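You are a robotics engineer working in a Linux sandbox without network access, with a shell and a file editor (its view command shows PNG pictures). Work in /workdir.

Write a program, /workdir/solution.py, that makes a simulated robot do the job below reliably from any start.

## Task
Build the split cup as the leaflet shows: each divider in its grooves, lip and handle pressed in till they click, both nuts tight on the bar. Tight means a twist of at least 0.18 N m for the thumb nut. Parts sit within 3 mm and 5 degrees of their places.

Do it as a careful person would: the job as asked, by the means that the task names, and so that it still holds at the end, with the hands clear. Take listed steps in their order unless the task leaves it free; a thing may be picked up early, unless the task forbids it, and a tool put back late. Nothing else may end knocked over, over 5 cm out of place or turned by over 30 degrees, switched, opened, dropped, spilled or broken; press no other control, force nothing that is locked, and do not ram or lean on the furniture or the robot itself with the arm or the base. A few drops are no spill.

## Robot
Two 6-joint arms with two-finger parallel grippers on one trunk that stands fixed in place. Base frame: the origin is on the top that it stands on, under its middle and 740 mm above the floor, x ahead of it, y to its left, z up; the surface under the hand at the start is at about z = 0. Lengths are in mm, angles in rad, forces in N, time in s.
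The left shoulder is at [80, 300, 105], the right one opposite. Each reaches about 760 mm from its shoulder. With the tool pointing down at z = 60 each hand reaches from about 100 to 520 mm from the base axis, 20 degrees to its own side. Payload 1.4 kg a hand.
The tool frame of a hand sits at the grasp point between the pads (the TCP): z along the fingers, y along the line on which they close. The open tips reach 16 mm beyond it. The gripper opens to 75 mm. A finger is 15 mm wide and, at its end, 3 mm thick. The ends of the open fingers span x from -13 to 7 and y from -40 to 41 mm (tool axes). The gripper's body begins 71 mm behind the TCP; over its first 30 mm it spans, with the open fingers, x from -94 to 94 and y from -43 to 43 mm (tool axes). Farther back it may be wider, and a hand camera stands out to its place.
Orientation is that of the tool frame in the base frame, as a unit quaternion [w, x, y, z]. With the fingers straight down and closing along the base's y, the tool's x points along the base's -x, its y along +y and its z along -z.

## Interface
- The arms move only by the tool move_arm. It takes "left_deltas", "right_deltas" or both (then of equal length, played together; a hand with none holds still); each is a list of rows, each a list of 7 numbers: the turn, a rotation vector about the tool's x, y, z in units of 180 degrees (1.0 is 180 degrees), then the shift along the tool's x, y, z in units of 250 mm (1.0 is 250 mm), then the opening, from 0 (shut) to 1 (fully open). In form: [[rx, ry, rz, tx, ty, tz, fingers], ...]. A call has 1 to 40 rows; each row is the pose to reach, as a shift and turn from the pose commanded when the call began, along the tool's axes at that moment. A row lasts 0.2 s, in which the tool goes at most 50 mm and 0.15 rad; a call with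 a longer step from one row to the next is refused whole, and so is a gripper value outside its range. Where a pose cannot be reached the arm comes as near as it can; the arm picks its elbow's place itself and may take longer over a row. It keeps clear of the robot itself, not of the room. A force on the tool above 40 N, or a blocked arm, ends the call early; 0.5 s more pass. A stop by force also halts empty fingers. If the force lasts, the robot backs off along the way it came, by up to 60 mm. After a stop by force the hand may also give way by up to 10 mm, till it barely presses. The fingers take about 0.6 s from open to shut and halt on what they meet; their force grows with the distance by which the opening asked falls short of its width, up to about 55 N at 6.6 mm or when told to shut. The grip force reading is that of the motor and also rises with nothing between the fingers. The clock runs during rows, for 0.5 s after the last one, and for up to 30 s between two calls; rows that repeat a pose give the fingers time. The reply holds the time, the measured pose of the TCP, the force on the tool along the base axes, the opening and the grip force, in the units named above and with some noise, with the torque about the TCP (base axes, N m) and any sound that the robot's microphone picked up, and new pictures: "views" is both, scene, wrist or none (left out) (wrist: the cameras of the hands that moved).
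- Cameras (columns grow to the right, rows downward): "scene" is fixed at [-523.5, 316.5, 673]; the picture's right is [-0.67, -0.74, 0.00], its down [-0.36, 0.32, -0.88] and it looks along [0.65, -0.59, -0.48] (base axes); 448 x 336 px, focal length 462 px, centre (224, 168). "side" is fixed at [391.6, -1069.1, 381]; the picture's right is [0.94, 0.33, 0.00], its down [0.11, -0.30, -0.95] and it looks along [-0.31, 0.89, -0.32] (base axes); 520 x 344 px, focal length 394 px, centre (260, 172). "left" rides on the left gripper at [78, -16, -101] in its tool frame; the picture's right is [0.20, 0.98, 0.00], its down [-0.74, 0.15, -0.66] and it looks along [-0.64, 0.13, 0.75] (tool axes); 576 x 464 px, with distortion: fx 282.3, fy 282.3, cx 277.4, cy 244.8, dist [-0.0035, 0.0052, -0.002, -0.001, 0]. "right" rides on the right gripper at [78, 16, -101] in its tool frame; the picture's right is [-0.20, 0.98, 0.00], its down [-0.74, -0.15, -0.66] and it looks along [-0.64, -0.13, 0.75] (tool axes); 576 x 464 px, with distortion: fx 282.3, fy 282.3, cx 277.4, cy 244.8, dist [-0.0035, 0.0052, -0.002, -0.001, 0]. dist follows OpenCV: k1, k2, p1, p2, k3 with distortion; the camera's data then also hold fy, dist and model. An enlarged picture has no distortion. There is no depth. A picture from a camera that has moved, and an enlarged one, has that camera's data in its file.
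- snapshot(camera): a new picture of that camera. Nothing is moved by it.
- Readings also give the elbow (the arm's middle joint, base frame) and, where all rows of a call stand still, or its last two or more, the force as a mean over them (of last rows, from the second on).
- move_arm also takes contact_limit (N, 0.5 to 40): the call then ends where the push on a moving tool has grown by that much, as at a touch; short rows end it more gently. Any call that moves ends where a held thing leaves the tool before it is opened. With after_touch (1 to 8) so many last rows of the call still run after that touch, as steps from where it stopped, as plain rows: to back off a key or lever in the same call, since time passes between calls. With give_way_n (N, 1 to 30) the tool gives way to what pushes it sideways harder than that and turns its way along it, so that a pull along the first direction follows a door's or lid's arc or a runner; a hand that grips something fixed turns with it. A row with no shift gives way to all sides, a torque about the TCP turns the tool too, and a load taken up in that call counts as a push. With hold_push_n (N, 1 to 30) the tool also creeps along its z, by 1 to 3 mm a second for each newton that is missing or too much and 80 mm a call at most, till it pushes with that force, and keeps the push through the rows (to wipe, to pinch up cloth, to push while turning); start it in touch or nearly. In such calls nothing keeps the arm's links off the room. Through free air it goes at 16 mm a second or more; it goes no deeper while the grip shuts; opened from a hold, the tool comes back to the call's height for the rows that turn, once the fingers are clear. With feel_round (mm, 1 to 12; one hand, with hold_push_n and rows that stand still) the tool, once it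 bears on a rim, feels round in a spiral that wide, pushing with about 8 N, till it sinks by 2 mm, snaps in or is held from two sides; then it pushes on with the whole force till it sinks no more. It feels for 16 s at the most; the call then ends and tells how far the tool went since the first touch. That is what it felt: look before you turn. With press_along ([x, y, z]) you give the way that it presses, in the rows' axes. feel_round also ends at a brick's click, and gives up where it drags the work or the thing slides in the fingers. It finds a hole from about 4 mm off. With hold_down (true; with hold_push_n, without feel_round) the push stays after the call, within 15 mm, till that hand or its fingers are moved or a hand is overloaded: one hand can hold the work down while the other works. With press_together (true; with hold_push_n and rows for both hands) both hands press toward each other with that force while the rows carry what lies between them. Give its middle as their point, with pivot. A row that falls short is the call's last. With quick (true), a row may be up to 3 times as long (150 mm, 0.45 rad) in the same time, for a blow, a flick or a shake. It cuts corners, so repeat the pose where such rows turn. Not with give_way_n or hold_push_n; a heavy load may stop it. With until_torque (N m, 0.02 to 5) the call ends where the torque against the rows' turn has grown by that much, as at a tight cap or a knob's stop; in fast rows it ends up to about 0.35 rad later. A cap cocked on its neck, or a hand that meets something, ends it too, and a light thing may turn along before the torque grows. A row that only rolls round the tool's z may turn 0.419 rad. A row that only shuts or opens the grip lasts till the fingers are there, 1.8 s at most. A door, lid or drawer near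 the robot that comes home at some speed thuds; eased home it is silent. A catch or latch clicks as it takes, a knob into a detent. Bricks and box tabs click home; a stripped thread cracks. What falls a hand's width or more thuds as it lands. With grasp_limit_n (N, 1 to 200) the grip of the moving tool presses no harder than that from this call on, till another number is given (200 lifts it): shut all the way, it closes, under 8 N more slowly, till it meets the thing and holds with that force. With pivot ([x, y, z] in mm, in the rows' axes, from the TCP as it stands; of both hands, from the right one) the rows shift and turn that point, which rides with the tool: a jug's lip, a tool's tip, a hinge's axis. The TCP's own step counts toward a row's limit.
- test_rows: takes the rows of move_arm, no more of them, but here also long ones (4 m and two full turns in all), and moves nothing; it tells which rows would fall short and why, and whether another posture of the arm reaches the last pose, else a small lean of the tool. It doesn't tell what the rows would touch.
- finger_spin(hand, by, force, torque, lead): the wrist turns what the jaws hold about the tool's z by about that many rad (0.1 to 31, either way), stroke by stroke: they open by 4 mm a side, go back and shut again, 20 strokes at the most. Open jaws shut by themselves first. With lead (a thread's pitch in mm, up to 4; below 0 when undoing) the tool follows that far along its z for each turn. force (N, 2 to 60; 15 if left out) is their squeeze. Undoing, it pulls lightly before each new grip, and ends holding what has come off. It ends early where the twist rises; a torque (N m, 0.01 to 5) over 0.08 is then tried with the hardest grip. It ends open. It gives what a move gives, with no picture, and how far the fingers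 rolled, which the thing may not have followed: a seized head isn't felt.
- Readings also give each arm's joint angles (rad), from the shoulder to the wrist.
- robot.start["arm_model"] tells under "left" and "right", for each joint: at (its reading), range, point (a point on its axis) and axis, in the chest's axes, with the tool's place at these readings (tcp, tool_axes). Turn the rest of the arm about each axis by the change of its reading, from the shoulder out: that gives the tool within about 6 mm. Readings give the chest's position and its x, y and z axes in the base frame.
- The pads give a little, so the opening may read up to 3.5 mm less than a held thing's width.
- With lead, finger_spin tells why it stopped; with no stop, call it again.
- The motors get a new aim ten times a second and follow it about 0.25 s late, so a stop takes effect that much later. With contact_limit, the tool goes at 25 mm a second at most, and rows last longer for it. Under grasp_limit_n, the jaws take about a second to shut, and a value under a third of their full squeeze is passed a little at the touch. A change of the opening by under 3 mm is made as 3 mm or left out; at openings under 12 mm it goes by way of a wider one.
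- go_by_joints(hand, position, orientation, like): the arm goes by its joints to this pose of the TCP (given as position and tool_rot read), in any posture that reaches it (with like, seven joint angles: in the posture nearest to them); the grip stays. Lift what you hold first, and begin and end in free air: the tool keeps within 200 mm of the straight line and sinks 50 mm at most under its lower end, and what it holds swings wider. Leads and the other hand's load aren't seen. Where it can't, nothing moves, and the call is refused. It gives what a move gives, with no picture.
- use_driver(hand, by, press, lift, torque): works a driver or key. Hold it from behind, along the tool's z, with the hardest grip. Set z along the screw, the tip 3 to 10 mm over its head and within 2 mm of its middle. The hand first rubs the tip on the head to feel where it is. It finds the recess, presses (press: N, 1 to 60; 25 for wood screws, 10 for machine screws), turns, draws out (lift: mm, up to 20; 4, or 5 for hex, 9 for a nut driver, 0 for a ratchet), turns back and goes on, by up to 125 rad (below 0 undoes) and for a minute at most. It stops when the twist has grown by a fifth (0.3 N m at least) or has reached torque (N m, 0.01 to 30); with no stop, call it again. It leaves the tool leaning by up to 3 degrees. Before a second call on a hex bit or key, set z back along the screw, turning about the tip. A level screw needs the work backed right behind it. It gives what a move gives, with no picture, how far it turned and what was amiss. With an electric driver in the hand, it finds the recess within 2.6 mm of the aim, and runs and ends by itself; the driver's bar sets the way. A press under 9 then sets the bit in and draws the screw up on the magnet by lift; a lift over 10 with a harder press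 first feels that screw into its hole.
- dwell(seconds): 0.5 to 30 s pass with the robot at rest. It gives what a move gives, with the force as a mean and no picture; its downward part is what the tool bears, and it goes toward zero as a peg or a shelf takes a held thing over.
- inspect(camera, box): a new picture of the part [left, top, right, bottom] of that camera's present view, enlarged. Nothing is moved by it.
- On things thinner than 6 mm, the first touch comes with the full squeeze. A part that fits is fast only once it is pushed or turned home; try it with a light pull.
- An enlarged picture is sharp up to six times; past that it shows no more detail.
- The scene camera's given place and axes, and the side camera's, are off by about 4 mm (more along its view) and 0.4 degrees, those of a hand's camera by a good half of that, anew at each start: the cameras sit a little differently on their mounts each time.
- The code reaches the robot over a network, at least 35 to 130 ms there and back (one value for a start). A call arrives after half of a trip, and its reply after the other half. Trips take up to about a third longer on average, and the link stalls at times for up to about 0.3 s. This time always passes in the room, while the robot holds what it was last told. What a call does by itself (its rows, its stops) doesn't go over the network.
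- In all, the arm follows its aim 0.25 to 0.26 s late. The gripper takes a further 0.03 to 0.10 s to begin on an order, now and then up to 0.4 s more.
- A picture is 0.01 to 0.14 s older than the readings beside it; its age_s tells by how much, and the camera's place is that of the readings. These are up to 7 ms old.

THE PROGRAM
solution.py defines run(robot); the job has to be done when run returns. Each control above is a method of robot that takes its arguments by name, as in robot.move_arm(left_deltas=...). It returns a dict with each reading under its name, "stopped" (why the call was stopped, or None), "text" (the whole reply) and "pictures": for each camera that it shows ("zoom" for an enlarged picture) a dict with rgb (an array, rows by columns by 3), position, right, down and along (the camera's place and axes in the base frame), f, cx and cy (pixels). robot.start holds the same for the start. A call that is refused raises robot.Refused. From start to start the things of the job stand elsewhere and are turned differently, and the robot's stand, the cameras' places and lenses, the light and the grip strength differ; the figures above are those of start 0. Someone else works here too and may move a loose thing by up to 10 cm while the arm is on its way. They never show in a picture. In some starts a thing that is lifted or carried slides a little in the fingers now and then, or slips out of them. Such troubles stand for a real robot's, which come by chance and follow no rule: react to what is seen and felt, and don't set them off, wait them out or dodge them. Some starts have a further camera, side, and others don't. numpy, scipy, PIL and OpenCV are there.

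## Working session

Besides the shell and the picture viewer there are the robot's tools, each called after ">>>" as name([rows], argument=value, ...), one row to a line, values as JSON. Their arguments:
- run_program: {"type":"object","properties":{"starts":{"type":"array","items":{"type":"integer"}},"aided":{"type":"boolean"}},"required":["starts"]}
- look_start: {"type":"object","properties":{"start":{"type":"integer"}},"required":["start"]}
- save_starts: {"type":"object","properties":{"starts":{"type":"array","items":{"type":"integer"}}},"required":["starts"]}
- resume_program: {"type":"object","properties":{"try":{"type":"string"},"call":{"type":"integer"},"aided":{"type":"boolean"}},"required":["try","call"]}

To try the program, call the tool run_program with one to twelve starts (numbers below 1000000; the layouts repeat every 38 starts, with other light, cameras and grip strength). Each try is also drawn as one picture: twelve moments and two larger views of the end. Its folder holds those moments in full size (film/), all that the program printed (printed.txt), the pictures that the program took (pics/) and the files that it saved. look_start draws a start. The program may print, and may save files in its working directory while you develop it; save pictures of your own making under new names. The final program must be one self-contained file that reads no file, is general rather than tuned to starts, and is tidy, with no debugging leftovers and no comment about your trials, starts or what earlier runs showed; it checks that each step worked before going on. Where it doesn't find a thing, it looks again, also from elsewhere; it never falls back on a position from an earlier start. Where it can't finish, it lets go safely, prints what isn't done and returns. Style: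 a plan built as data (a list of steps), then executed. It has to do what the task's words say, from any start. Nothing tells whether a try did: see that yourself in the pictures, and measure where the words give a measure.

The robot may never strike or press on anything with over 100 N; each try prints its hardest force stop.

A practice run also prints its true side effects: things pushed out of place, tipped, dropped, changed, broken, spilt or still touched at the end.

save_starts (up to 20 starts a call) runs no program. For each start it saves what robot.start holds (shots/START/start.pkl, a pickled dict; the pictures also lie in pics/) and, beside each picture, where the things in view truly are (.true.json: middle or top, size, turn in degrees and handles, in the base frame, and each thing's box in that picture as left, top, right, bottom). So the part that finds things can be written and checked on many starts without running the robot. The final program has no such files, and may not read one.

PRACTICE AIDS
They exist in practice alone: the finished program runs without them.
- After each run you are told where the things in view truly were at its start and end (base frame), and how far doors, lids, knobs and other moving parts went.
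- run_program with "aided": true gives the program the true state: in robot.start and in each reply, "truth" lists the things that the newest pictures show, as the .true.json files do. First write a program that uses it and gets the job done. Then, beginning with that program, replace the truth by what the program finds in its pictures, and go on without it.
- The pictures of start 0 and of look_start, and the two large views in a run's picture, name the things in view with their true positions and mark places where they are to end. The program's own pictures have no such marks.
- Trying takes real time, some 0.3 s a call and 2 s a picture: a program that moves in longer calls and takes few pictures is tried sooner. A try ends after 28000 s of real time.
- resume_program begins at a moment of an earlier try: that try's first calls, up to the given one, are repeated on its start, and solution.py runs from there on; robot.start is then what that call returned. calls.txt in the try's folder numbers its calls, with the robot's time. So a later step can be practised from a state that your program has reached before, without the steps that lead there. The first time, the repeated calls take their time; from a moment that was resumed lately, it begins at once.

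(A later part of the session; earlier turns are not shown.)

View /workdir/runs/033_start388/film.png

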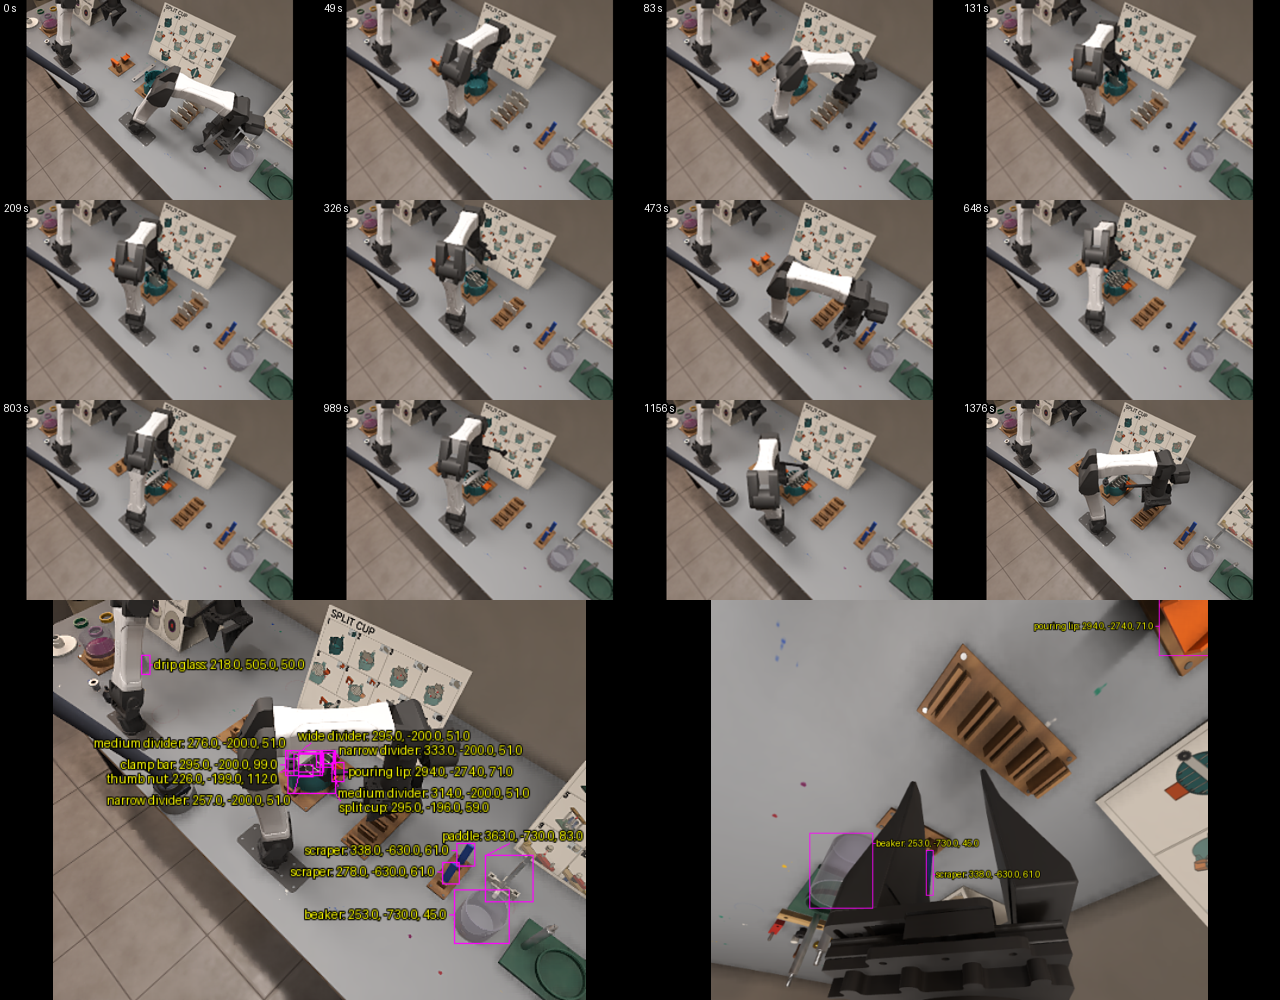

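```bash
cd /workdir && cat LIB && wc -l src/*.py && cat build.py && cat dev_head.py 2>/dev/null || cat src/dev_head.py
```

```text
geo chain shapes models vision calibration arm survey parts bench job plan
  172 src/arm.py
  244 src/bench.py
   73 src/calibration.py
   99 src/chain.py
   85 src/geo.py
  415 src/job.py
  106 src/models.py
   75 src/parts.py
  117 src/plan.py
  105 src/shapes.py
   85 src/survey.py
  244 src/vision.py
 1820 total
import sys,re
def join(names):
    out=[]
    for n in names:
        t=open(n if '/' in n or n.endswith('.py') else f'src/{n}.py').read()
        t=re.sub(r'^from \w+ import \*\n','',t,flags=re.M).strip('\n')
        out.append(t)
    return '\n\n\n'.join(out)+'\n'
if __name__=='__main__':
    open('solution.py','w').write(join(sys.argv[1:]+['dev_head.py']))
import pickle as _pk, time as _tm, traceback as _tb
class _Rec:
    def __init__(s,robot):
        s._r=robot; s.start=robot.start; s.Refused=robot.Refused; s.log=[('start',{},s._slim(robot.start))]
    def _slim(s,r):
        r=dict(r); r['pictures']={k:dict(v,rgb=cv2.imencode('.png',v['rgb'])[1].tobytes()) for k,v in (r.get('pictures') or {}).items()}
        return r
    def __getattr__(s,name):
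        def call(**kw):
            try: r=getattr(s._r,name)(**kw)
            except s.Refused as e:
                s.log.append((name,kw,{'refused':str(e)})); raise
            s.log.append((name,kw,s._slim(r))); return r
        return call
_REC=None; _OUT=None
def dbg(*a):
    with np.printoptions(precision=2,suppress=True,linewidth=250):
        print(f'[{len(_REC.log)-1 if _REC else 0}]',*[round(float(x),2) if isinstance(x,(float,np.floating)) else x for x in a],file=_OUT,flush=True)
_run=run
def run(robot):
    global _REC,_OUT
    _OUT=open('debug.txt','w')
    _REC=_Rec(robot); t=_tm.process_time()
    try: _run(_REC)
    except Exception: print(_tb.format_exc())
    finally:
        print('cpu',round(_tm.process_time()-t),'calls',len(_REC.log),'pictures',sum(len(e[2].get('pictures',())) for e in _REC.log))
        _pk.dump(_REC.log,open('log.pkl','wb'))
def g6(a,b):
    g=gap_between(a,b); return np.r_[g[:3],np.degrees(g[3:])]
def ext(arm,point,zoom=4,cam=None):
    P=arm.robot.start['pictures']; cam=cam or ('side' if 'side' in P else 'scene'); p=P[cam]; v=np.array(point)-p['position']; d=v@p['along']
    H,W=p['rgb'].shape[:2]; a,b=W/zoom/2,H/zoom/2
    u=np.clip(p['cx']+p['f']*(v@p['right'])/d,a,W-a); w=np.clip(p['cy']+p['f']*(v@p['down'])/d,b,H-b)
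    arm.robot.inspect(camera=cam,box=[float(u-a),float(w-b),float(u+a),float(w+b)]); dbg('ext picture')
def t6(a,b): return twist_of(inverse(a)@b)*[1,1,1,57.3,57.3,57.3]
_SAVED=[]
def _wrap(cls,name):
    f=getattr(cls,name)
    def g(self,view,what,*a,**k):
        shape=FIXTURES[what] if isinstance(what,str) else what.kind.shape
        get=lambda:self.frames[what] if isinstance(what,str) else self.place(what)
        names={id(v):n for n,v in globals().items() if isinstance(v,Shape)}
        rec=dict(call=len(_REC.log)-1,n=len(view.pictures),fn=name,shape=names[id(shape)],before=get(),hand=view.hand,camera=view.camera,opening=view.opening,blockers=[(names[id(s)],p) for s,p in self.things(what)])
        _SAVED.append(rec)
        try: return f(self,view,what,*a,**k)
        finally: rec['after']=rec['camera']@inverse(view.camera)@get(); _pk.dump(_SAVED,open('fits.pkl','wb'))
    setattr(cls,name,g)
for _n in ('sight_fixture','sight_resting','sight_held'): _wrap(Bench,_n)
def truth(*names):
    for e in _REC.log[::-1]:
        if e[2].get('truth'): return [(t['name'][-4:],*t['centre'],t['yaw']) for t in e[2]['truth'] if any(t['name'].endswith(n) for n in names) and t['centre'][2]>30]
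def trouble_pictures(bench):
    p=bench.arm.pose[:3,3]*[1,1,0]+[0,0,60]; bench.arm.robot.snapshot(camera='right'); ext(bench.arm,p,3)
```

```bash
cd /workdir && cat src/geo.py src/chain.py src/shapes.py src/models.py
```

```text
from copy import copy
from dataclasses import dataclass, replace
from functools import lru_cache
from itertools import islice, product

import cv2
import numpy as np
from scipy.optimize import least_squares, linear_sum_assignment
from scipy.spatial import ConvexHull, Delaunay, KDTree
from scipy.spatial.transform import Rotation


# ---------------------------------------------------------------- poses (4 x 4, mm)

def turn_matrix(vector):
    return cv2.Rodrigues(np.asarray(vector, float))[0]


def turn_vector(matrix):
    return Rotation.from_matrix(matrix[:3, :3]).as_rotvec()


def pose(shift=(0, 0, 0), axes=None):
    result = np.eye(4)
    result[:3, 3] = shift
    if axes is not None:
        result[:3, :3] = axes[:3, :3]
    return result


def shifted(x=0.0, y=0.0, z=0.0):
    return pose((x, y, z))


def turned(x=0.0, y=0.0, z=0.0):
    """A turn about the origin, as a rotation vector in degrees."""
    return pose(axes=turn_matrix(np.radians([x, y, z])))


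def inverse(place):
    return pose(-place[:3, :3].T @ place[:3, 3], place[:3, :3].T)


def apply(place, points):
    return np.asarray(points, float) @ place[:3, :3].T + place[:3, 3]


def nudge(twist):
    """The pose for a shift (mm) and a rotation vector (rad)."""
    return pose(twist[:3], turn_matrix(twist[3:]))


def twist_of(place):
    return np.r_[place[:3, 3], turn_vector(place)]


def unit(vector):
    vector = np.asarray(vector, float)
    return vector / (np.linalg.norm(vector, axis=-1, keepdims=True) + 1e-12)


def squared_up(axes):
    """The rotation nearest to a matrix of rounded axes."""
    left, _, right = np.linalg.svd(axes)
    return left @ right


def gap_between(here, there):
    """Shift and rotation vector from one pose to another, along the axes both are given in."""
    return np.r_[there[:3, 3] - here[:3, 3], turn_vector(there[:3, :3] @ here[:3, :3].T)]


def swung(place, pivot, vector):
    """A pose turned about a point by a rotation vector (rad)."""
    return pose(pivot, turn_matrix(vector)) @ pose(-np.asarray(pivot)) @ place


def between(here, there, share):
    gap = gap_between(here, there) * share
    return pose(here[:3, 3] + gap[:3], turn_matrix(gap[3:]) @ here[:3, :3])


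def heading_of(place):
    """Where a pose's x axis points, seen from above (degrees)."""
    return np.degrees(np.arctan2(place[1, 0], place[0, 0]))
from geo import *

# ---------------------------------------------------------------- kinematics

MOVING_JOINTS = [0, 1, 3, 4, 5, 6]
WRIST_PITCH = 3
LIMIT_MARGIN = 0.015
DOWN = pose(axes=np.diag([-1.0, 1.0, -1.0]))


def pointing_down(point, heading):
    """The tool upright at a point, its camera looking along the heading (degrees)."""
    return pose(point) @ turned(z=heading) @ DOWN


class Chain:
    """The right arm as its own model describes it. Joints may come as one set or as many."""

    def __init__(self, start):
        model = start["arm_model"]["right"]
        chest = np.round(start["chest position"])
        self.zero = np.array(model["at"])[MOVING_JOINTS]
        self.low, self.high = np.array(model["range"])[MOVING_JOINTS].T
        self.points = np.array(model["point"])[MOVING_JOINTS] + chest
        self.axes = unit(np.array(model["axis"])[MOVING_JOINTS])
        self.home = pose(model["tcp"] + chest, squared_up(np.array(model["tool_axes"]).T))
        self.foot = self.points[0] * [1, 1, 0]
        self.screws = np.zeros((6, 4, 4))
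        self.screws[:, :3, :3] = np.cross(np.eye(3), self.axes[:, None])
        self.screws[:, :3, 3] = np.cross(self.points, self.axes)

    def links(self, joints):
        change = (np.asarray(joints) - self.zero)[..., None, None]
        links = np.eye(4) + np.sin(change) * self.screws + (1 - np.cos(change)) * (self.screws @ self.screws)
        for i in range(1, 6):
            links[..., i, :, :] = links[..., i - 1, :, :] @ links[..., i, :, :]
        return links

    def tool(self, joints):
        return self.links(joints)[..., -1, :, :] @ self.home

    def skeleton(self, joints):
        """A point on each joint's axis, the axes, and the tool's pose."""
        links = self.links(joints)
        points = (links[..., :3, :3] @ self.points[..., None])[..., 0] + links[..., :3, 3]
        axes = (links[..., :3, :3] @ self.axes[..., None])[..., 0]
        return points, axes, links[..., -1, :, :] @ self.home

    def jacobian(self, joints, pivot=(0, 0, 0)):
        points, axes, tool = self.skeleton(joints)
        return np.hstack([np.cross(axes, apply(tool, pivot) - points), axes]).T

    def weight_torques(self, joints):
        """Roughly what each joint bears of the arm's own weight (N m)."""
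        points, axes, tool = self.skeleton(joints)
        ends = np.concatenate([points[..., 1:, :], tool[..., None, :3, 3]], axis=-2)
        levers = (points + ends)[..., None, :, :] / 2 - points[..., :, None, :]
        borne = np.triu(np.ones((6, 6))) * [0, 14, 10, 4.5, 4, 7]
        moments = np.cross((levers * borne[..., None]).sum(-2), [0, 0, -1e-3])
        return (moments * axes).sum(-1)

    def solve(self, target, near, forward=None, pivot=(0, 0, 0), most_pitch=np.inf):
        """Joints near the given ones that give the pose, or None.

        Where the wrist would bend by more than most_pitch, the tool leans about the pivot instead.
        """
        forward = forward or self.tool
        joints = np.array(near, float)
        for _ in range(60):
            gap = gap_between(forward(joints) @ pose(pivot), target @ pose(pivot))
            jacobian, room = self.jacobian(joints, pivot), most_pitch - joints[WRIST_PITCH]
            step = np.linalg.lstsq(jacobian, gap, rcond=None)[0]
            if step[WRIST_PITCH] > room:
                gap -= jacobian[:, WRIST_PITCH] * room
                jacobian[:3, WRIST_PITCH] = 0
                step = np.linalg.lstsq(jacobian, gap, rcond=None)[0]
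                step[WRIST_PITCH] = room
            joints += step * 0.4 / max(0.4, np.abs(step).max())
            if np.abs(step).max() < 1e-4:
                return joints
        return None

    def posture_for(self, target):
        """A first guess at the joints for a pose, with the elbow up."""
        bearing = np.radians(self.bearing(target[:3, 3]))
        roll = bearing - np.arctan2(-target[0, 1], target[1, 1])
        return np.array([bearing, 0.2, 1.7, 1.2, np.pi / 2, (roll + np.pi) % (2 * np.pi) - np.pi])

    def allows(self, joints, margin=LIMIT_MARGIN):
        return joints is not None and bool(np.all((joints > self.low + margin) & (joints < self.high - margin)))

    def bearing(self, point):
        return np.degrees(np.arctan2(point[1] - self.foot[1], point[0] - self.foot[0]))

    def reach(self, point):
        return np.linalg.norm((np.asarray(point) - self.foot)[..., :2], axis=-1)

    def around(self, bearing, reach, height):
        return self.foot + apply(turned(z=bearing), (reach, 0, height))
from geo import *

# ---------------------------------------------------------------- shapes, as their edges


def box(x0, x1, y0, y1, z0, z1):
    return np.array([[x, y, z] for x in (x0, x1) for y in (y0, y1) for z in (z0, z1)], float)


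def rounded_box(x0, x1, y0, y1, z0, z1, radius):
    core = box(x0 + radius, x1 - radius, y0 + radius, y1 - radius, z0 + radius, z1 - radius)
    outward = np.sign(core - core.mean(0)) * radius
    return np.vstack([core + outward * np.roll([1, 0.36, 0.36], k) for k in range(3)])


def peg(half_x, half_y, height, taper):
    """An upright box on the origin whose foot narrows by the taper's x and y over its z."""
    x, y = half_x - taper[0], half_y - taper[1]
    return np.vstack([box(-half_x, half_x, -half_y, half_y, taper[2], height), rectangle(-x, x, -y, y, 0)[:4]])


def prism(outline, x0, x1):
    return np.array([[x, y, z] for x in (x0, x1) for y, z in outline], float)


def ring(radius, z, x=0.0, y=0.0, corners=24, lobe=0.0):
    angle = np.linspace(0, 2 * np.pi, corners + 1)
    radius = radius * (1 + lobe * np.cos(12 * angle))
    return np.c_[x + radius * np.cos(angle), y + radius * np.sin(angle), np.full(corners + 1, z)]


def rectangle(x0, x1, y0, y1, z):
    return np.array([[x0, y0, z], [x1, y0, z], [x1, y1, z], [x0, y1, z], [x0, y0, z]], float)


class Shape:
    """Points along the edges of a rigid thing, and the convex solids that may hide them.

    Sharp solids show their creases and outline, smooth ones their outline only, and blocks
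    just hide. Wires are lines that show wherever nothing is in front of them.
    """

    def __init__(self, sharp=(), smooth=(), blocks=(), wires=(), spacing=2.0):
        self.pieces = (sharp, smooth, blocks, wires)
        solids = [*sharp, *smooth, *blocks]
        self.corners = np.vstack([*solids, *wires])
        self.volumes = []
        edges = [(a, b, np.zeros(3), np.zeros(3), True) for wire in wires for a, b in zip(wire, wire[1:])]
        for index, corners in enumerate(solids):
            hull = ConvexHull(corners)
            distinct = np.unique(hull.equations.round(4), axis=0, return_index=True)[1]
            middle = corners.mean(0)
            self.volumes.append((hull.equations[distinct], middle, np.linalg.norm(corners - middle, axis=1).max()))
            if index < len(sharp) + len(smooth):
                edges += self.hull_edges(hull, index < len(sharp))
        samples = []
        for a, b, left, right, crease in edges:
            count = max(round(np.linalg.norm(b - a) / spacing + 0.2), 4 if crease and left.any() else 0)
            samples += [[*(a + (b - a) * (k + 0.5) / count), *unit(b - a), *left, *right, crease] for k in range(count)]
        samples = np.array(samples).reshape(-1, 13)
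        self.points, self.directions, self.left, self.right = np.split(samples[:, :12], 4, axis=1)
        self.crease = samples[:, 12] > 0
        self.middle = (self.points if len(samples) else self.corners).mean(0)

    @staticmethod
    def hull_edges(hull, sharp):
        normals, edges = hull.equations[:, :3], []
        for face, (triangle, neighbours) in enumerate(zip(hull.simplices, hull.neighbors)):
            for corner, other in enumerate(neighbours):
                bend = normals[face] @ normals[other]
                if other > face and bend < 0.9999:
                    a, b = hull.points[np.delete(triangle, corner)]
                    edges.append((a, b, normals[face], normals[other], sharp and bend < 0.8))
        return edges

    def hides(self, eye, points, margin=-0.03):
        """Which points have one of the solids, grown by the margin, between them and the eye."""
        hidden, rays = np.zeros(len(points), bool), points - eye
        directions = unit(rays)
        for planes, middle, radius in self.volumes:
            offset = middle - eye
            passing = offset @ offset - (directions @ offset) ** 2 < (radius + 2 * max(margin, 0)) ** 2
            near = np.flatnonzero(passing & ~hidden)
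            if len(near):
                slope = rays[near] @ planes[:, :3].T
                slope[np.abs(slope) < 1e-9] = 1e-9
                crossing = (margin - planes[:, :3] @ eye - planes[:, 3]) / slope
                enters = np.where(slope < 0, crossing, 0).max(1).clip(0)
                hidden[near] = enters < np.where(slope > 0, crossing, 1).min(1).clip(None, 1)
        return hidden

    def distance(self, points):
        """About how far points lie outside the solids; below zero inside."""
        return np.min([(points @ planes[:, :3].T + planes[:, 3]).max(1) for planes, _, _ in self.volumes], axis=0)

    def seen_from(self, eye):
        toward = eye - self.points
        left, right = (toward * self.left).sum(1), (toward * self.right).sum(1)
        showing = np.flatnonzero((left * right < 0) | ((left >= 0) & self.crease))
        return showing[~self.hides(eye, self.points[showing])]


def assembled(placed):
    """One shape from pairs of a shape and its place."""
    return Shape(*([apply(place, piece) for shape, place in placed for piece in shape.pieces[kind]] for kind in range(4)))
from shapes import *

# ---------------------------------------------------------------- the hand and the things of the job

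TIP = 16.5
CAMERA_MOUNT = pose((76.47, 15.91, -99.84), turn_matrix((-0.5148, -0.6328, 1.6895)))

RIM, FLOOR, GROOVE_PITCH = 76.3, 10.3, 19.0
STUD_X, STUD_TOP, POST_TOP = 69.2, 112.6, 92.3
DIVIDER_SHOULDER, DIVIDER_TOP = 66.0, 82.0
BOARD_TOP, RAIL_TOP = 6.0, 30.0
RACK_SLOTS = (-80, -40, 0, 40, 80)
BAR_HEIGHT, NUT_HEIGHT = 12.0, 15.0


def on_both_fingers(points, opening):
    return [(np.array(points, float) + [0, opening / 2, 0]) * [1, side, 1] for side in (1, -1)]


def finger_outline(opening):
    """The fingers' outline as the hand's camera sees it."""
    outer = [(3.5, 18, -35.8), (3.26, 7.54, -10.5), (2.95, 2.84, 16.2), (3.2, 1.6, 16.5), (2.68, 0, 16.5)]
    inner = [(-8.3, 0, 16.55), (-25.4, 0, -4.8), (-55.7, 2.7, -35.8)] if opening > 45 else []
    return Shape(wires=on_both_fingers(outer + inner, opening), spacing=1.0)


@lru_cache(maxsize=None)
def hand_shape(opening, with_camera=False):
    levels = [(TIP, 3, -8.5, 3), (-10.5, 3.5, -31, 7.6), (-36, 4, -56, 18.5), (-71, 5, -92, 27)]
    corners = [(x, y, z) for z, front, back, thick in levels for x in (front, back) for y in (0, thick)]
    fingers = [piece for first in (0, 4, 8) for piece in on_both_fingers(corners[first:first + 8], opening)]
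    return Shape(blocks=[*fingers, box(-94, 8, -45, 45, -180, -68), *[box(8, 98, -12, 42, -125, -82)] * with_camera])


def cup_shape():
    angles = np.linspace(0, 2 * np.pi, 25)
    wall = [np.array([(r * np.cos(a), r * np.sin(a), z) for z in (BOARD_TOP, RIM)
                      for r, a in ((56.4, a0), (56.4, a1), (58.75, a0), (58.75, (a0 + a1) / 2), (58.75, a1))])
            for a0, a1 in zip(angles - 0.005, angles[1:] + 0.005)]
    sharp = [box(-95, 95, -70, 70, 0, BOARD_TOP), box(-8.4, 8.4, 58, 76, 42.3, 72.1),
             box(-15.5, 15.5, -68.4, -56.6, 46.4, 71.2)]
    smooth, wires = [], [ring(58.8, RIM, corners=96), ring(55.9, RIM, corners=96)]
    blocks = [*wall, np.vstack([ring(57, BOARD_TOP), ring(57, FLOOR)])]
    for side in (1, -1):
        sharp.append(box(side * 58, side * 78.7, -8.8, 8.8, BOARD_TOP, POST_TOP))
        smooth.append(np.vstack([ring(r, z, side * STUD_X, corners=16)
                                 for r, z in ((4, POST_TOP - 1), (4, STUD_TOP - 1), (3, STUD_TOP))]))
        blocks.append(box(side * 66, side * 88, -20, 20, BOARD_TOP, 22))
        for groove in range(-2, 3):
            end = (49.3, 45.5, 33.2)[abs(groove)]
            for x in groove * GROOVE_PITCH + np.array([-4.55, -3.2, 3.2, 4.55]):
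                wires.append(np.array([(x, side * end, RIM), (x, side * np.sqrt(55.9 ** 2 - x * x), RIM)]))
    return Shape(sharp, smooth, blocks, wires)


def rack_shape():
    rails = [box(x + side * 1.4, x + side * 7.8, -25, 25, BOARD_TOP, RAIL_TOP) for x in RACK_SLOTS for side in (1, -1)]
    return Shape([box(-94, 94, -39, 39, 0, BOARD_TOP), *rails])


def stand_shape():
    return Shape([box(-65, 65, -45, 45, 0, BOARD_TOP), box(-46.6, -23.4, -33.7, -10.5, BOARD_TOP, 60.3),
                  box(16.5, 53.5, 0, 16, BOARD_TOP, 43)])


def divider_shape(half_width):
    tab = [(15, DIVIDER_SHOULDER - 1), (15, DIVIDER_TOP - 3), (12, DIVIDER_TOP)]
    return Shape([peg(1.25, half_width, DIVIDER_SHOULDER, (0.6, 3, 6)),
                  prism(tab + [(-y, z) for y, z in tab], -1.25, 1.25)], spacing=1.5)


def lip_shape():
    underside = [(-28.3, 33.9), (-5, 26.9), (8.3, 26.9)]
    wall, floor = underside + [(8.3, 42.4), (-23.6, 42.4)], underside + [(8.3, 28.8), (-27.65, 35.1)]
    return Shape([prism(wall, 17.9, 20.5), prism(wall, -20.5, -17.9), prism(floor, -18.4, 18.4),
                  peg(12, 2, 27.5, (2, 1.2, 4))], spacing=1.2)


def handle_shape():
    return Shape([peg(5, 5, 27, (1.5, 1.5, 4))], spacing=1.2,
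                 smooth=[rounded_box(-7.8, 7.8, -7.8, 51.7, 25.7, 39.9, 2.9),
                         rounded_box(-7.8, 7.8, 38, 51.7, -22, 39, 2.9)])


def bar_shape():
    holes = [ring(4.85, BAR_HEIGHT, y=side * STUD_X) for side in (1, -1)]
    return Shape([box(-10.92, 10.92, -82.8, 82.8, 0, BAR_HEIGHT)], wires=holes, spacing=1.5)


def nut_shape():
    head, hub = np.vstack([ring(14.2, 5), ring(14.2, NUT_HEIGHT - 0.8)]), np.vstack([ring(10, 0), ring(10, 5)])
    rims = [ring(14.8, z, corners=96, lobe=0.034) for z in (5.3, NUT_HEIGHT - 0.8)]
    return Shape(blocks=[head, hub], wires=[*rims, ring(4.3, NUT_HEIGHT)], spacing=1.0)


TRUNK = Shape(smooth=[np.vstack([ring(48, 0), ring(48, 45), ring(30, 95, -5)]),
                      np.vstack([ring(20, 60), ring(20, 400, -90)])], spacing=8)
SHOULDER = Shape(smooth=[np.vstack([ring(66, 0), ring(66, 350)])], spacing=8)
CUP, RACK, STAND = cup_shape(), rack_shape(), stand_shape()
LIP, HANDLE, BAR, NUT = lip_shape(), handle_shape(), bar_shape(), nut_shape()
WIDE, MEDIUM, NARROW = divider_shape(55.3), divider_shape(51.4), divider_shape(39.2)
FULL_RACK = Shape(RACK.pieces[0], blocks=[box(x - 3, x + 3, -half, half, BOARD_TOP, BOARD_TOP + top) for x in RACK_SLOTS
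                                          for half, top in ((56, DIVIDER_SHOULDER), (16, DIVIDER_TOP))])
LIP_IN_STAND = shifted(35.06, 8.5, 18.4) @ turned(x=2)
HANDLE_IN_STAND = shifted(-35, -22.9, 35.2) @ turned(x=-3.06)
FULL_STAND = assembled([(STAND, np.eye(4)), (LIP, LIP_IN_STAND), (HANDLE, HANDLE_IN_STAND)])
```

```bash
cd /workdir && cat src/vision.py src/calibration.py src/arm.py
```

```text
from models import *

# ---------------------------------------------------------------- finding shapes in pictures

EDGE_DIRECTIONS = 8


class Picture:
    """A picture with its lens. Points are given in the camera's axes."""

    def __init__(self, data):
        self.rgb = np.ascontiguousarray(data["rgb"], np.uint8)
        self.size = np.array(self.rgb.shape[1::-1])
        self.focal = np.array([data["f"], data.get("fy", data["f"])])
        self.centre = np.array([data["cx"], data["cy"]]) - 0.5
        self.distortion = data.get("dist")
        self.tones = cv2.GaussianBlur(20 * np.sqrt(self.rgb.astype(np.float32) + 10), (0, 0), 0.6)
        self.soft = cv2.blur(self.rgb, (7, 7))
        self.slopes = slope_tensor(self.tones)
        self.grain = max(1.5, 1.8 * np.sqrt(np.quantile(self.slopes[::4, ::4, ::2].sum(-1), 0.35)))

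    def project(self, points):
        flat = points[..., :2] / np.maximum(points[..., 2:], 1)
        if self.distortion is not None:
            k1, k2, p1, p2, k3 = self.distortion
            x, y = flat[..., 0].clip(-2, 2), flat[..., 1].clip(-2, 2)
            r = x * x + y * y
            flat = flat * (1 + r * (k1 + r * (k2 + r * k3)))[..., None] + np.stack(
                [2 * p1 * x * y + p2 * (r + 2 * x * x), p1 * (r + 2 * y * y) + 2 * p2 * x * y], -1)
        return flat * self.focal + self.centre

    def ray(self, pixel):
        return unit(np.r_[(np.asarray(pixel) - self.centre) / self.focal, 1])

    def holds(self, points, border=3):
        pixels = self.project(points)
        return (points[..., 2] > 20) & ((pixels > border) & (pixels < self.size - 1 - border)).all(-1)

    def nearest_edges(self, pixels, normals, reach):
        """How far along each normal the likeliest edge lies (pixels), and whether there is one."""
        steps = np.arange(-np.ceil(2.5 * reach) - 1, np.ceil(2.5 * reach) + 2)
        slopes = sample(self.slopes, pixels[:, None] + steps[:, None] * normals[:, None])
        across, along = slopes_for(slopes, normals[:, :1], normals[:, 1:])
        inner = across[:, 1:-1]
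        peaks = (inner >= across[:, :-2]) & (inner > across[:, 2:]) & (inner > self.grain)
        peaks &= inner > 1.7 * along[:, 1:-1]
        best = (peaks * np.sqrt(inner) * np.exp(-0.5 * (steps[1:-1] / reach) ** 2)).argmax(1)
        rows = np.arange(len(best))
        before, top, after = (across[rows, best + k] for k in range(3))
        fraction = 0.5 * (before - after) / np.minimum(before - 2 * top + after, -1e-6)
        return steps[best + 1] + fraction.clip(-0.5, 0.5), peaks[rows, best]


def sample(image, pixels):
    return cv2.remap(image, pixels.astype(np.float32), None, cv2.INTER_LINEAR, borderMode=cv2.BORDER_REPLICATE)


def slope_tensor(tones):
    x, y = cv2.Sobel(tones, -1, 1, 0) / 8, cv2.Sobel(tones, -1, 0, 1) / 8
    return np.dstack([(x * x).sum(-1), (x * y).sum(-1), (y * y).sum(-1)])


def slopes_for(tensor, x, y):
    """The change of colour along a direction, and at right angles to it."""
    across = tensor[..., 0] * x * x + 2 * tensor[..., 1] * x * y + tensor[..., 2] * y * y
    return np.sqrt(across.clip(0)), np.sqrt((tensor[..., 0] + tensor[..., 2] - across).clip(0))


def edge_maps(tensor, strong):
    """For each direction of the normal, how clearly an edge runs near each pixel (0 to 1)."""
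    maps = []
    for angle in np.arange(EDGE_DIRECTIONS) * np.pi / EDGE_DIRECTIONS:
        across, along = slopes_for(tensor, float(np.cos(angle)), float(np.sin(angle)))
        clear = ((across - 1.5 * along) / (across + strong)).clip(0).astype(np.float32)
        maps.append(cv2.GaussianBlur(cv2.dilate(clear, np.ones((2, 2), np.uint8)), (0, 0), 1.0))
    return maps


def direction_index(normals):
    return np.round(np.arctan2(normals[:, 1], normals[:, 0]) / np.pi * EDGE_DIRECTIONS).astype(int) % EDGE_DIRECTIONS


@dataclass
class Match:
    """Where a shape was found, and what share of its edges in view showed there."""
    place: np.ndarray
    quality: float = 0.0
    length: int = 0

    def evidence(self):
        return (self.quality - 0.4) * self.length


def best_of(matches):
    return max(matches, key=lambda match: match.quality)


@dataclass
class View:
    """Pictures taken from one pose of the hand. Blockers are pairs of a shape and its place."""
    pictures: list
    joints: np.ndarray
    opening: float
    hand: np.ndarray = None
    camera: np.ndarray = None
    own_fingers_hide: bool = True
    maps: list = None

    def unblocked(self, points, blockers=()):
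        clear = np.ones(len(points), bool)
        grown = [(shape, place, 0.3) for shape, place in blockers]
        if self.own_fingers_hide:
            grown.append((hand_shape(round(self.opening)), self.hand, 0.8))
        for shape, place, margin in grown:
            into = inverse(place)
            clear[clear] = ~shape.hides(apply(into, self.camera[:3, 3]), apply(into, points[clear]), margin)
        return clear

    def showing(self, shape, place, blockers=()):
        chosen = shape.seen_from(apply(inverse(place), self.camera[:3, 3]))
        return chosen[self.unblocked(apply(place, shape.points[chosen]), blockers)]

    def drawn(self, shape, place, chosen, picture):
        """Those of the chosen edge points that fall in the picture, their pixels and normals."""
        seen = inverse(self.camera) @ place
        chosen = chosen[picture.holds(apply(seen, shape.points[chosen]))]
        pixels = picture.project(apply(seen, shape.points[chosen]))
        along = unit(picture.project(apply(seen, shape.points[chosen] + 0.1 * shape.directions[chosen])) - pixels)
        return chosen, pixels, along[:, ::-1] * [-1, 1]

    def ground_point(self, pixel, height):
        ray = self.camera[:3, :3] @ self.pictures[0].ray(pixel)
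        return self.camera[:3, 3] + ray * (height - self.camera[2, 3]) / min(ray[2], -0.05)

    def slide_onto_edges(self, shape, place, reach, blockers=()):
        """The shape moved sideways in the first picture, by up to reach (mm), to where most edges agree."""
        picture = self.pictures[0]
        _, pixels, normals = self.drawn(shape, place, self.showing(shape, place, blockers), picture)
        if len(pixels) < 12:
            return Match(place)
        self.maps = self.maps or edge_maps(picture.slopes, 2 * picture.grain)
        distance = np.linalg.norm(apply(place, shape.middle) - self.camera[:3, 3])
        span = int(reach * picture.focal[0] / distance) + 1
        scores, directions = np.zeros((2 * span + 1, 2 * span + 1)), direction_index(normals)
        for direction in np.unique(directions):
            padded = np.pad(self.maps[direction], span)
            for u, v in pixels[directions == direction].round().astype(int):
                scores += padded[v:v + 2 * span + 1, u:u + 2 * span + 1]
        shift = np.array(np.unravel_index(scores.argmax(), scores.shape))[::-1] - span
        move = (picture.ray(pixels.mean(0) + shift) - picture.ray(pixels.mean(0))) * distance
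        return Match(pose(self.camera[:3, :3] @ move) @ place, scores.max() / len(pixels), len(pixels))

    def fit(self, shape, start, slack, blockers=(), reaches=(2, 1, 0.5), expected=None):
        """Pull a shape onto the edges near it.

        The slack tells how far it may lie from where it is expected: three shifts (mm) and three
        turns about its middle (degrees), in its own axes.
        """
        middle = pose(shape.middle)
        place, expected = start @ middle, (start if expected is None else expected) @ middle
        stiffness = np.diag(np.r_[slack[:3], np.radians(slack[3:])] ** -2.0)
        visible = self.showing(shape, start, blockers)
        for reach in reaches:
            pairs = [self.paired(shape, place @ inverse(middle), visible, picture, reach) for picture in self.pictures]
            points, planes, found, pixel_size = (np.concatenate(column) for column in zip(*pairs))
            if found.sum() < 8:
                return Match(start)
            points, scale = points - shape.middle, np.maximum(0.5 * reach, 0.5 * pixel_size)
            for _ in range(5):
                seen = inverse(self.camera) @ place
                misses, normals = (apply(seen, points) * planes).sum(1), planes @ seen[:3, :3]
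                jacobian = np.c_[normals, np.cross(points, normals)]
                weighted = jacobian.T * (0.2 * found / (scale + misses ** 2 / scale) ** 2)
                pull = stiffness @ twist_of(inverse(place) @ expected) - weighted @ misses
                place = place @ nudge(np.linalg.solve(stiffness + weighted @ jacobian, pull))
        agreeing = found * np.exp(-(misses / np.maximum(0.6, pixel_size)) ** 2)
        return Match(place @ inverse(middle), agreeing.mean(), len(found))

    def paired(self, shape, place, visible, picture, reach):
        """Edge points, each with the plane through the camera in which its edge was seen."""
        chosen, pixels, normals = self.drawn(shape, place, visible, picture)
        if not len(chosen):
            return np.zeros((0, 3)), np.zeros((0, 3)), np.zeros(0, bool), np.zeros(0)
        points = apply(inverse(self.camera) @ place, shape.points[chosen])
        pixel_size = points[:, 2] / picture.focal[0]
        offsets, found = picture.nearest_edges(pixels, normals, max(1.2, reach / pixel_size.mean()))
        flat = points[:, :2] / points[:, 2:] + normals * offsets[:, None] / picture.focal
        return shape.points[chosen], unit(np.c_[normals, -(normals * flat).sum(1)]), found, pixel_size

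    def locate(self, shape, expected, slack, blockers=(), reach=6, tries=4):
        """The best of several fits from places round the expected one."""
        chance = np.random.default_rng(0)
        spread = np.r_[slack[:3], np.radians(slack[3:])]
        middle = pose(shape.middle)
        starts = [expected]
        for attempt in range(tries):
            varied = expected @ middle @ nudge(chance.normal(size=6) * spread * min(attempt, 0.7)) @ inverse(middle)
            starts.append(self.slide_onto_edges(shape, varied, reach, blockers).place if reach else varied)
        best = best_of(self.fit(shape, start, slack, blockers, (2.5, 1.5, 1, 0.5), expected) for start in starts)
        return self.fit(shape, best.place, slack, blockers, (1, 0.5, 0.3), expected)

    def from_above(self, grid, height):
        """The picture laid onto a level plane, and where on that plane it shows anything."""
        points = np.dstack([*grid, np.full_like(grid[0], height)])
        seen = apply(inverse(self.camera), points)
        valid = self.pictures[0].holds(seen)
        valid[valid] = self.unblocked(points[valid])
        valid = cv2.erode(valid.astype(np.uint8), np.ones((5, 5), np.uint8))
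        return sample(self.pictures[0].tones, self.pictures[0].project(seen)), valid

    def search(self, shape, rest, centre, radius, headings, step=2.0):
        """Yields places of a shape that rests, turned to any of the headings, near the centre; the likeliest first."""
        level = shape.seen_from(apply(inverse(rest), (3, 2, 3000)))
        level = level[np.abs(shape.directions[level] @ rest[2, :3]) < 0.3]
        level = level[np.linspace(0, len(level) - 1, min(len(level), 160)).astype(int)]
        points, directions = apply(rest, shape.points[level]), shape.directions[level] @ rest[:3, :3].T
        layers = np.round(points[:, 2] / 3) * 3
        span, border = int(radius / step), int(np.linalg.norm(points[:, :2], axis=1).max() / step) + 2
        ticks = np.arange(-span - border, span + border + 1) * step
        grid, maps = np.meshgrid(centre[0] + ticks, centre[1] + ticks), {}
        for height in np.unique(layers):
            tones, valid = self.from_above(grid, height)
            # An edge counts for less amid many others.
            maps[height] = [edges - 0.6 * cv2.GaussianBlur(edges, (0, 0), 7)
                            for edges in edge_maps(slope_tensor(tones) * valid[..., None], 3 * self.pictures[0].grain)]
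        best, best_heading = np.zeros((2, 2 * span + 1, 2 * span + 1), np.float32)
        for heading in headings:
            cells = (apply(turned(z=heading), points)[:, :2] / step).round().astype(int) + border
            scores = np.zeros_like(best)
            for (u, v), height, index in zip(cells, layers, direction_index(apply(turned(z=heading + 90), directions))):
                scores += maps[height][index][v:v + 2 * span + 1, u:u + 2 * span + 1]
            best_heading[scores > best] = heading
            best = np.maximum(best, scores)
        while best.max() > 0.1 * len(points):
            v, u = np.unravel_index(best.argmax(), best.shape)
            place = shifted(centre[0] + (u - span) * step, centre[1] + (v - span) * step) @ turned(z=best_heading[v, u])
            yield Match(place @ rest, best[v, u] / len(points))
            cv2.circle(best, (int(u), int(v)), 7, 0, -1)


def hue_mask(rgb, low, high, saturation):
    """Pixels with a hue (degrees) in the range and at least that saturation (0 to 1)."""
    hsv = cv2.cvtColor(cv2.GaussianBlur(rgb, (0, 0), 1).astype(np.float32) / 255, cv2.COLOR_RGB2HSV)
    return ((hsv[..., 0] > low) & (hsv[..., 0] < high) & (hsv[..., 1] > saturation)).astype(np.uint8)
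from chain import *
from vision import *

# ---------------------------------------------------------------- where the hand truly is


class Calibration:
    """How the true hand differs from its readings, learnt from sightings of things that stand still.

    Its world has the table's top at z = 0 and otherwise follows the base frame.
    """

    # Joint offsets, sag per N m, shift and tilt of the arm's foot, shift and tilt of the hand.
    SPREAD = np.r_[np.radians([0.01, 2.5, 2.5, 2.5, 2.5, 2.5]), np.radians([0.001, 0.2, 0.2, 0.5, 0.5, 0.001]),
                   0.01, 0.01, 8, np.radians([1.5, 1.5, 0.01]), 1, 1, 1, np.radians([0.3, 0.3, 0.3])]

    def __init__(self, chain):
        self.chain = chain
        self.mount = CAMERA_MOUNT
        self.errors = np.zeros(len(self.SPREAD))
        self.spots = {}
        self.sightings = []

    def hand(self, joints, errors=None):
        errors = (self.errors if errors is None else errors) * self.SPREAD
        true_joints = joints + errors[:6] + errors[6:12] * self.chain.weight_torques(joints)
        foot = pose(self.chain.foot)
        return foot @ nudge(errors[12:18]) @ inverse(foot) @ self.chain.tool(true_joints) @ nudge(errors[18:])

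    def posed(self, view):
        view.hand = self.hand(view.joints)
        view.camera = view.hand @ self.mount
        return view

    def place(self, name):
        return self.upright(self.spots[name])

    @staticmethod
    def upright(spot):
        return shifted(spot[0], spot[1]) @ turned(z=spot[2])

    def learn_mount(self, view, best_so_far=0.0):
        """Find the camera's place on the hand from the outline of the fingers. Tells how well it fits."""
        own = View(view.pictures, view.joints, view.opening, np.eye(4), CAMERA_MOUNT, own_fingers_hide=False)
        match = own.locate(finger_outline(view.opening), np.eye(4), (4, 3, 4, 0.25, 0.25, 0.25), reach=8, tries=8)
        if match.quality > best_so_far:
            self.mount = inverse(match.place) @ CAMERA_MOUNT
        return max(match.quality, best_so_far)

    def forget(self, name):
        """A thing has been moved. Its sightings so far still tell of the arm, but not of its place."""
        former = (name, len(self.spots))
        self.spots[former] = self.spots.pop(name)
        self.sightings = [(former if seen == name else seen, *rest) for seen, *rest in self.sightings]

    def learn(self, name, shape, view, place):
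        self.spots.setdefault(name, np.r_[place[:2, 3], heading_of(place)])
        self.sightings.append((name, view.joints, inverse(view.camera) @ place @ pose(shape.middle), pose(shape.middle)))
        names, joints, seen, middles = zip(*self.sightings)
        which = [list(self.spots).index(name) for name in names]
        joints, seen, count = np.array(joints), self.mount @ np.array(seen), len(self.errors)

        def misfit(values):
            found = self.hand(joints, values[:count]) @ seen
            known = np.array([self.upright(spot) for spot in values[count:].reshape(-1, 3)])[which] @ middles
            turns = Rotation.from_matrix(found[:, :3, :3] @ known[:, :3, :3].transpose(0, 2, 1)).as_rotvec()
            gaps = np.c_[(found - known)[:, :3, 3] / 0.6, np.degrees(turns) / 0.25]
            gaps *= (1 + (gaps ** 2).sum(1, keepdims=True) / 16) ** -0.3
            return np.r_[gaps.ravel(), values[:count]]

        values = least_squares(misfit, np.r_[self.errors, np.ravel(list(self.spots.values()))], max_nfev=25, ftol=1e-4).x
        self.errors = values[:count]
        self.spots = dict(zip(self.spots, values[count:].reshape(-1, 3)))
from calibration import *

# ---------------------------------------------------------------- moving and looking

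FULL_OPENING = 75.0
JOINT_LAG = np.array([0.003, 0.003, 0.0045, 0.005, 0.004, 0.004])
JOINT_STIFFNESS = np.array([80.0, 80.0, 80.0, 10.0, 10.0, 10.0])


class Trouble(Exception):
    """Something did not go as it should."""


class Arm:
    """The right arm. Poses are true ones, in the calibration's world."""

    def __init__(self, robot):
        self.robot = robot
        self.chain = Chain(robot.start)
        self.calibration = Calibration(self.chain)
        self.lens = Picture(robot.start["pictures"]["right"])
        self.sounds = []
        self.note(robot.start)
        self.goal = self.joints
        self.lead = np.zeros(6)
        self.asked_opening = FULL_OPENING
        self.adrift = True

    def note(self, reply):
        w, x, y, z = reply["right_tool_rot"]
        rough = np.array(reply["right_joint angles"])[MOVING_JOINTS]
        fine = self.chain.solve(pose(reply["right_position"], Rotation.from_quat([x, y, z, w]).as_matrix()), rough)
        self.joints = rough if fine is None else fine
        self.opening = reply["right_opening"]
        self.force = np.array(reply.get("right_mean force", reply["right_wrist_force"]))
        self.torque = np.array(reply["right_torque"])
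        self.sounds.append(reply.get("heard") or "")
        self.reply = reply  #DBG
        extra = {k: v for k, v in reply.items() if not k.startswith(("left", "right_", "chest", "right joints allow")) and k not in ("time", "text", "pictures", "truth", "arm_model") and v is not None}  #DBG
        if extra: dbg("  >>", extra)  #DBG

    def heard(self, *words):
        return any(word in sound for word in words for sound in self.sounds)

    @property
    def pose(self):
        return self.calibration.hand(self.joints)

    @property
    def goal_pose(self):
        return self.calibration.hand(self.goal)

    def joints_for(self, target, pivot=(0, 0, TIP), near=None):
        """Joints for a pose, or None. Where the wrist can't bend that far, the tool leans about the pivot."""
        joints = self.chain.solve(target, self.chain.posture_for(target) if near is None else near,
                                  self.calibration.hand, pivot, self.chain.high[WRIST_PITCH] - 1.1 * LIMIT_MARGIN)
        return joints if self.chain.allows(joints) else None

    def reachable_joints(self, target, pivot=(0, 0, TIP), near=None):
        joints = self.joints_for(target, pivot, near)
        if joints is None:
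            raise Trouble("a place is out of the arm's reach")
        return joints

    def command(self, control, **arguments):
        try:
            reply = getattr(self.robot, control)(**arguments)
            self.note(reply)
            fault = reply["stopped"] or ("out of reach" in reply["text"] and "the arm fell short of a place")
        except self.robot.Refused as refusal:
            fault = f"a move was refused: {refusal}"
        if fault:
            self.goal, self.lead, self.adrift = self.joints, np.zeros(6), True
            raise Trouble(fault)

    def anchor(self):
        """Give the arm its present goal outright, so that later rows start from a known pose."""
        target = self.chain.tool(self.goal)
        x, y, z, w = Rotation.from_matrix(target[:3, :3]).as_quat().tolist()
        self.command("go_by_joints", hand="right", position=target[:3, 3].tolist(), orientation=[w, x, y, z],
                     like=np.insert(self.goal, 2, 0).tolist())
        self.lead, self.adrift = np.zeros(6), False

    def play(self, goals, opening=None, leads=None):
        """Run through joint goals, a row each, leading each joint by its lag."""
        self.asked_opening = self.asked_opening if opening is None else opening
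        goals = list(zip(goals, [None] * len(goals) if leads is None else leads))
        while goals:
            origin, rows = inverse(self.chain.tool(self.goal + self.lead)), []
            while goals and len(rows) < 40 and (not rows or np.linalg.norm(rows[-1][:3]) < 0.85):
                goal, lead = goals.pop(0)
                led = np.clip(self.lead + 1.5 * (goal - self.goal), np.minimum(-JOINT_LAG, 0.9 * self.lead),
                              np.maximum(JOINT_LAG, 0.9 * self.lead)) if lead is None else lead
                self.goal, self.lead = goal, np.clip(goal + led, self.chain.low + 0.004, self.chain.high - 0.004) - goal
                twist = twist_of(origin @ self.chain.tool(self.goal + self.lead))
                rows.append(np.r_[twist[3:] / np.pi, twist[:3] / 250, self.asked_opening / FULL_OPENING].tolist())
            self.command("move_arm", right_deltas=rows)

    def line_to(self, target, pivot=(0, 0, TIP), step=20.0):
        """Joint goals that take the pivot straight to where it is at the target."""
        goals = [self.goal]
        here, there = self.calibration.hand(goals[0]) @ pose(pivot), target @ pose(pivot)
        gap = gap_between(here, there)
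        count = int(max(np.linalg.norm(gap[:3]) / step, np.linalg.norm(gap[3:]) / 0.1)) + 1
        for k in range(1, count + 1):
            goals.append(self.reachable_joints(between(here, there, k / count) @ inverse(pose(pivot)), pivot, goals[-1]))
        return goals[1:]

    def glide(self, target, pivot=(0, 0, TIP), step=20.0):
        self.play(self.line_to(target, pivot, step))

    def lower(self, target, pivot=(0, 0, TIP)):
        """Glide down in short stages, and stop where the hand is held up."""
        goals = self.line_to(target, pivot, 4)
        for first in range(0, len(goals), 3):
            self.play(goals[first:first + 3])
            if (apply(self.pose, pivot) - apply(self.goal_pose, pivot))[2] > 5:
                dbg("  HELD UP", g6(self.goal_pose, self.pose))  #DBG
                raise Trouble("the hand met something on its way down")

    def swing_to(self, joints, opening=None):
        """Turn all joints evenly to new angles, easing in and out."""
        change = np.abs(joints - self.goal)
        count = int((change[0] + change[4] + change[5] + 1.5 * change[1:4].max()) / 0.1) + 2
        speeds = np.minimum(np.minimum(np.arange(1, count + 1), np.arange(count, 0, -1)), 3)
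        shares = np.cumsum(speeds) / speeds.sum()
        self.play(self.goal + shares[:, None] * (joints - self.goal), opening)

    def settle(self, target, points, tolerance, tries=8):
        """Work against the joints' friction till the points (tool axes) are over their places. Tells the miss."""
        points = np.atleast_2d(points)
        goal = self.reachable_joints(target, points.mean(0), self.goal)
        wanted = apply(self.calibration.hand(goal), points)
        if np.abs(goal - self.goal).max() > 0.008:
            self.glide(target, points.mean(0), 5)
        self.goal, self.lead = goal, self.goal + self.lead - goal
        for attempt in range(tries + 1):
            miss = np.linalg.norm((wanted - apply(self.pose, points)) * [1, 1, 0.4], axis=1).max()
            if miss < tolerance or attempt == tries:
                dbg("  settle", attempt, miss)  #DBG
                return miss
            self.play([goal], leads=[np.clip(self.lead + 0.8 * (goal - self.joints), -0.025, 0.025)])

    def bear_down(self, force, point):
        """Wind up the joints so that the point (tool axes) presses straight down with that force (N)."""
        heights = apply(self.goal_pose, point)[2] - (self.calibration.hand(self.goal + 1e-3 * np.eye(6)) @ [*point, 1])[:, 2]
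        lead = heights * force / JOINT_STIFFNESS
        count = int(np.abs(lead - self.lead).max() / 0.012) + 2
        self.play([self.goal] * count, leads=np.linspace(self.lead, lead, count + 1)[1:])

    def set_opening(self, opening):
        self.play([self.goal] * 3, opening, [self.lead] * 3)

    def come_to_rest(self):
        self.set_opening(self.asked_opening)

    def blank_view(self):
        return self.calibration.posed(View([], self.joints, self.opening))

    def look(self, *subjects):
        """A view with a close picture of each set of points, or else with the camera's whole picture."""
        view = self.blank_view()
        for points in subjects:
            pixels = self.lens.project(apply(inverse(view.camera), points))
            low, high = (pixels.min(0) - 14).clip(0, self.lens.size), (pixels.max(0) + 14).clip(0, self.lens.size)
            half = self.lens.size * np.clip(((high - low) / self.lens.size).max(), 0.2, 1) / 2
            middle = ((low + high) / 2).clip(half, self.lens.size - half)
            frame = np.r_[middle - half, middle + half].round().astype(int).tolist()
            view.pictures.append(Picture(self.robot.inspect(camera="right", box=frame)["pictures"]["zoom"]))
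        if not subjects:
            view.pictures.append(Picture(self.robot.snapshot(camera="right")["pictures"]["right"]))
        return view
```

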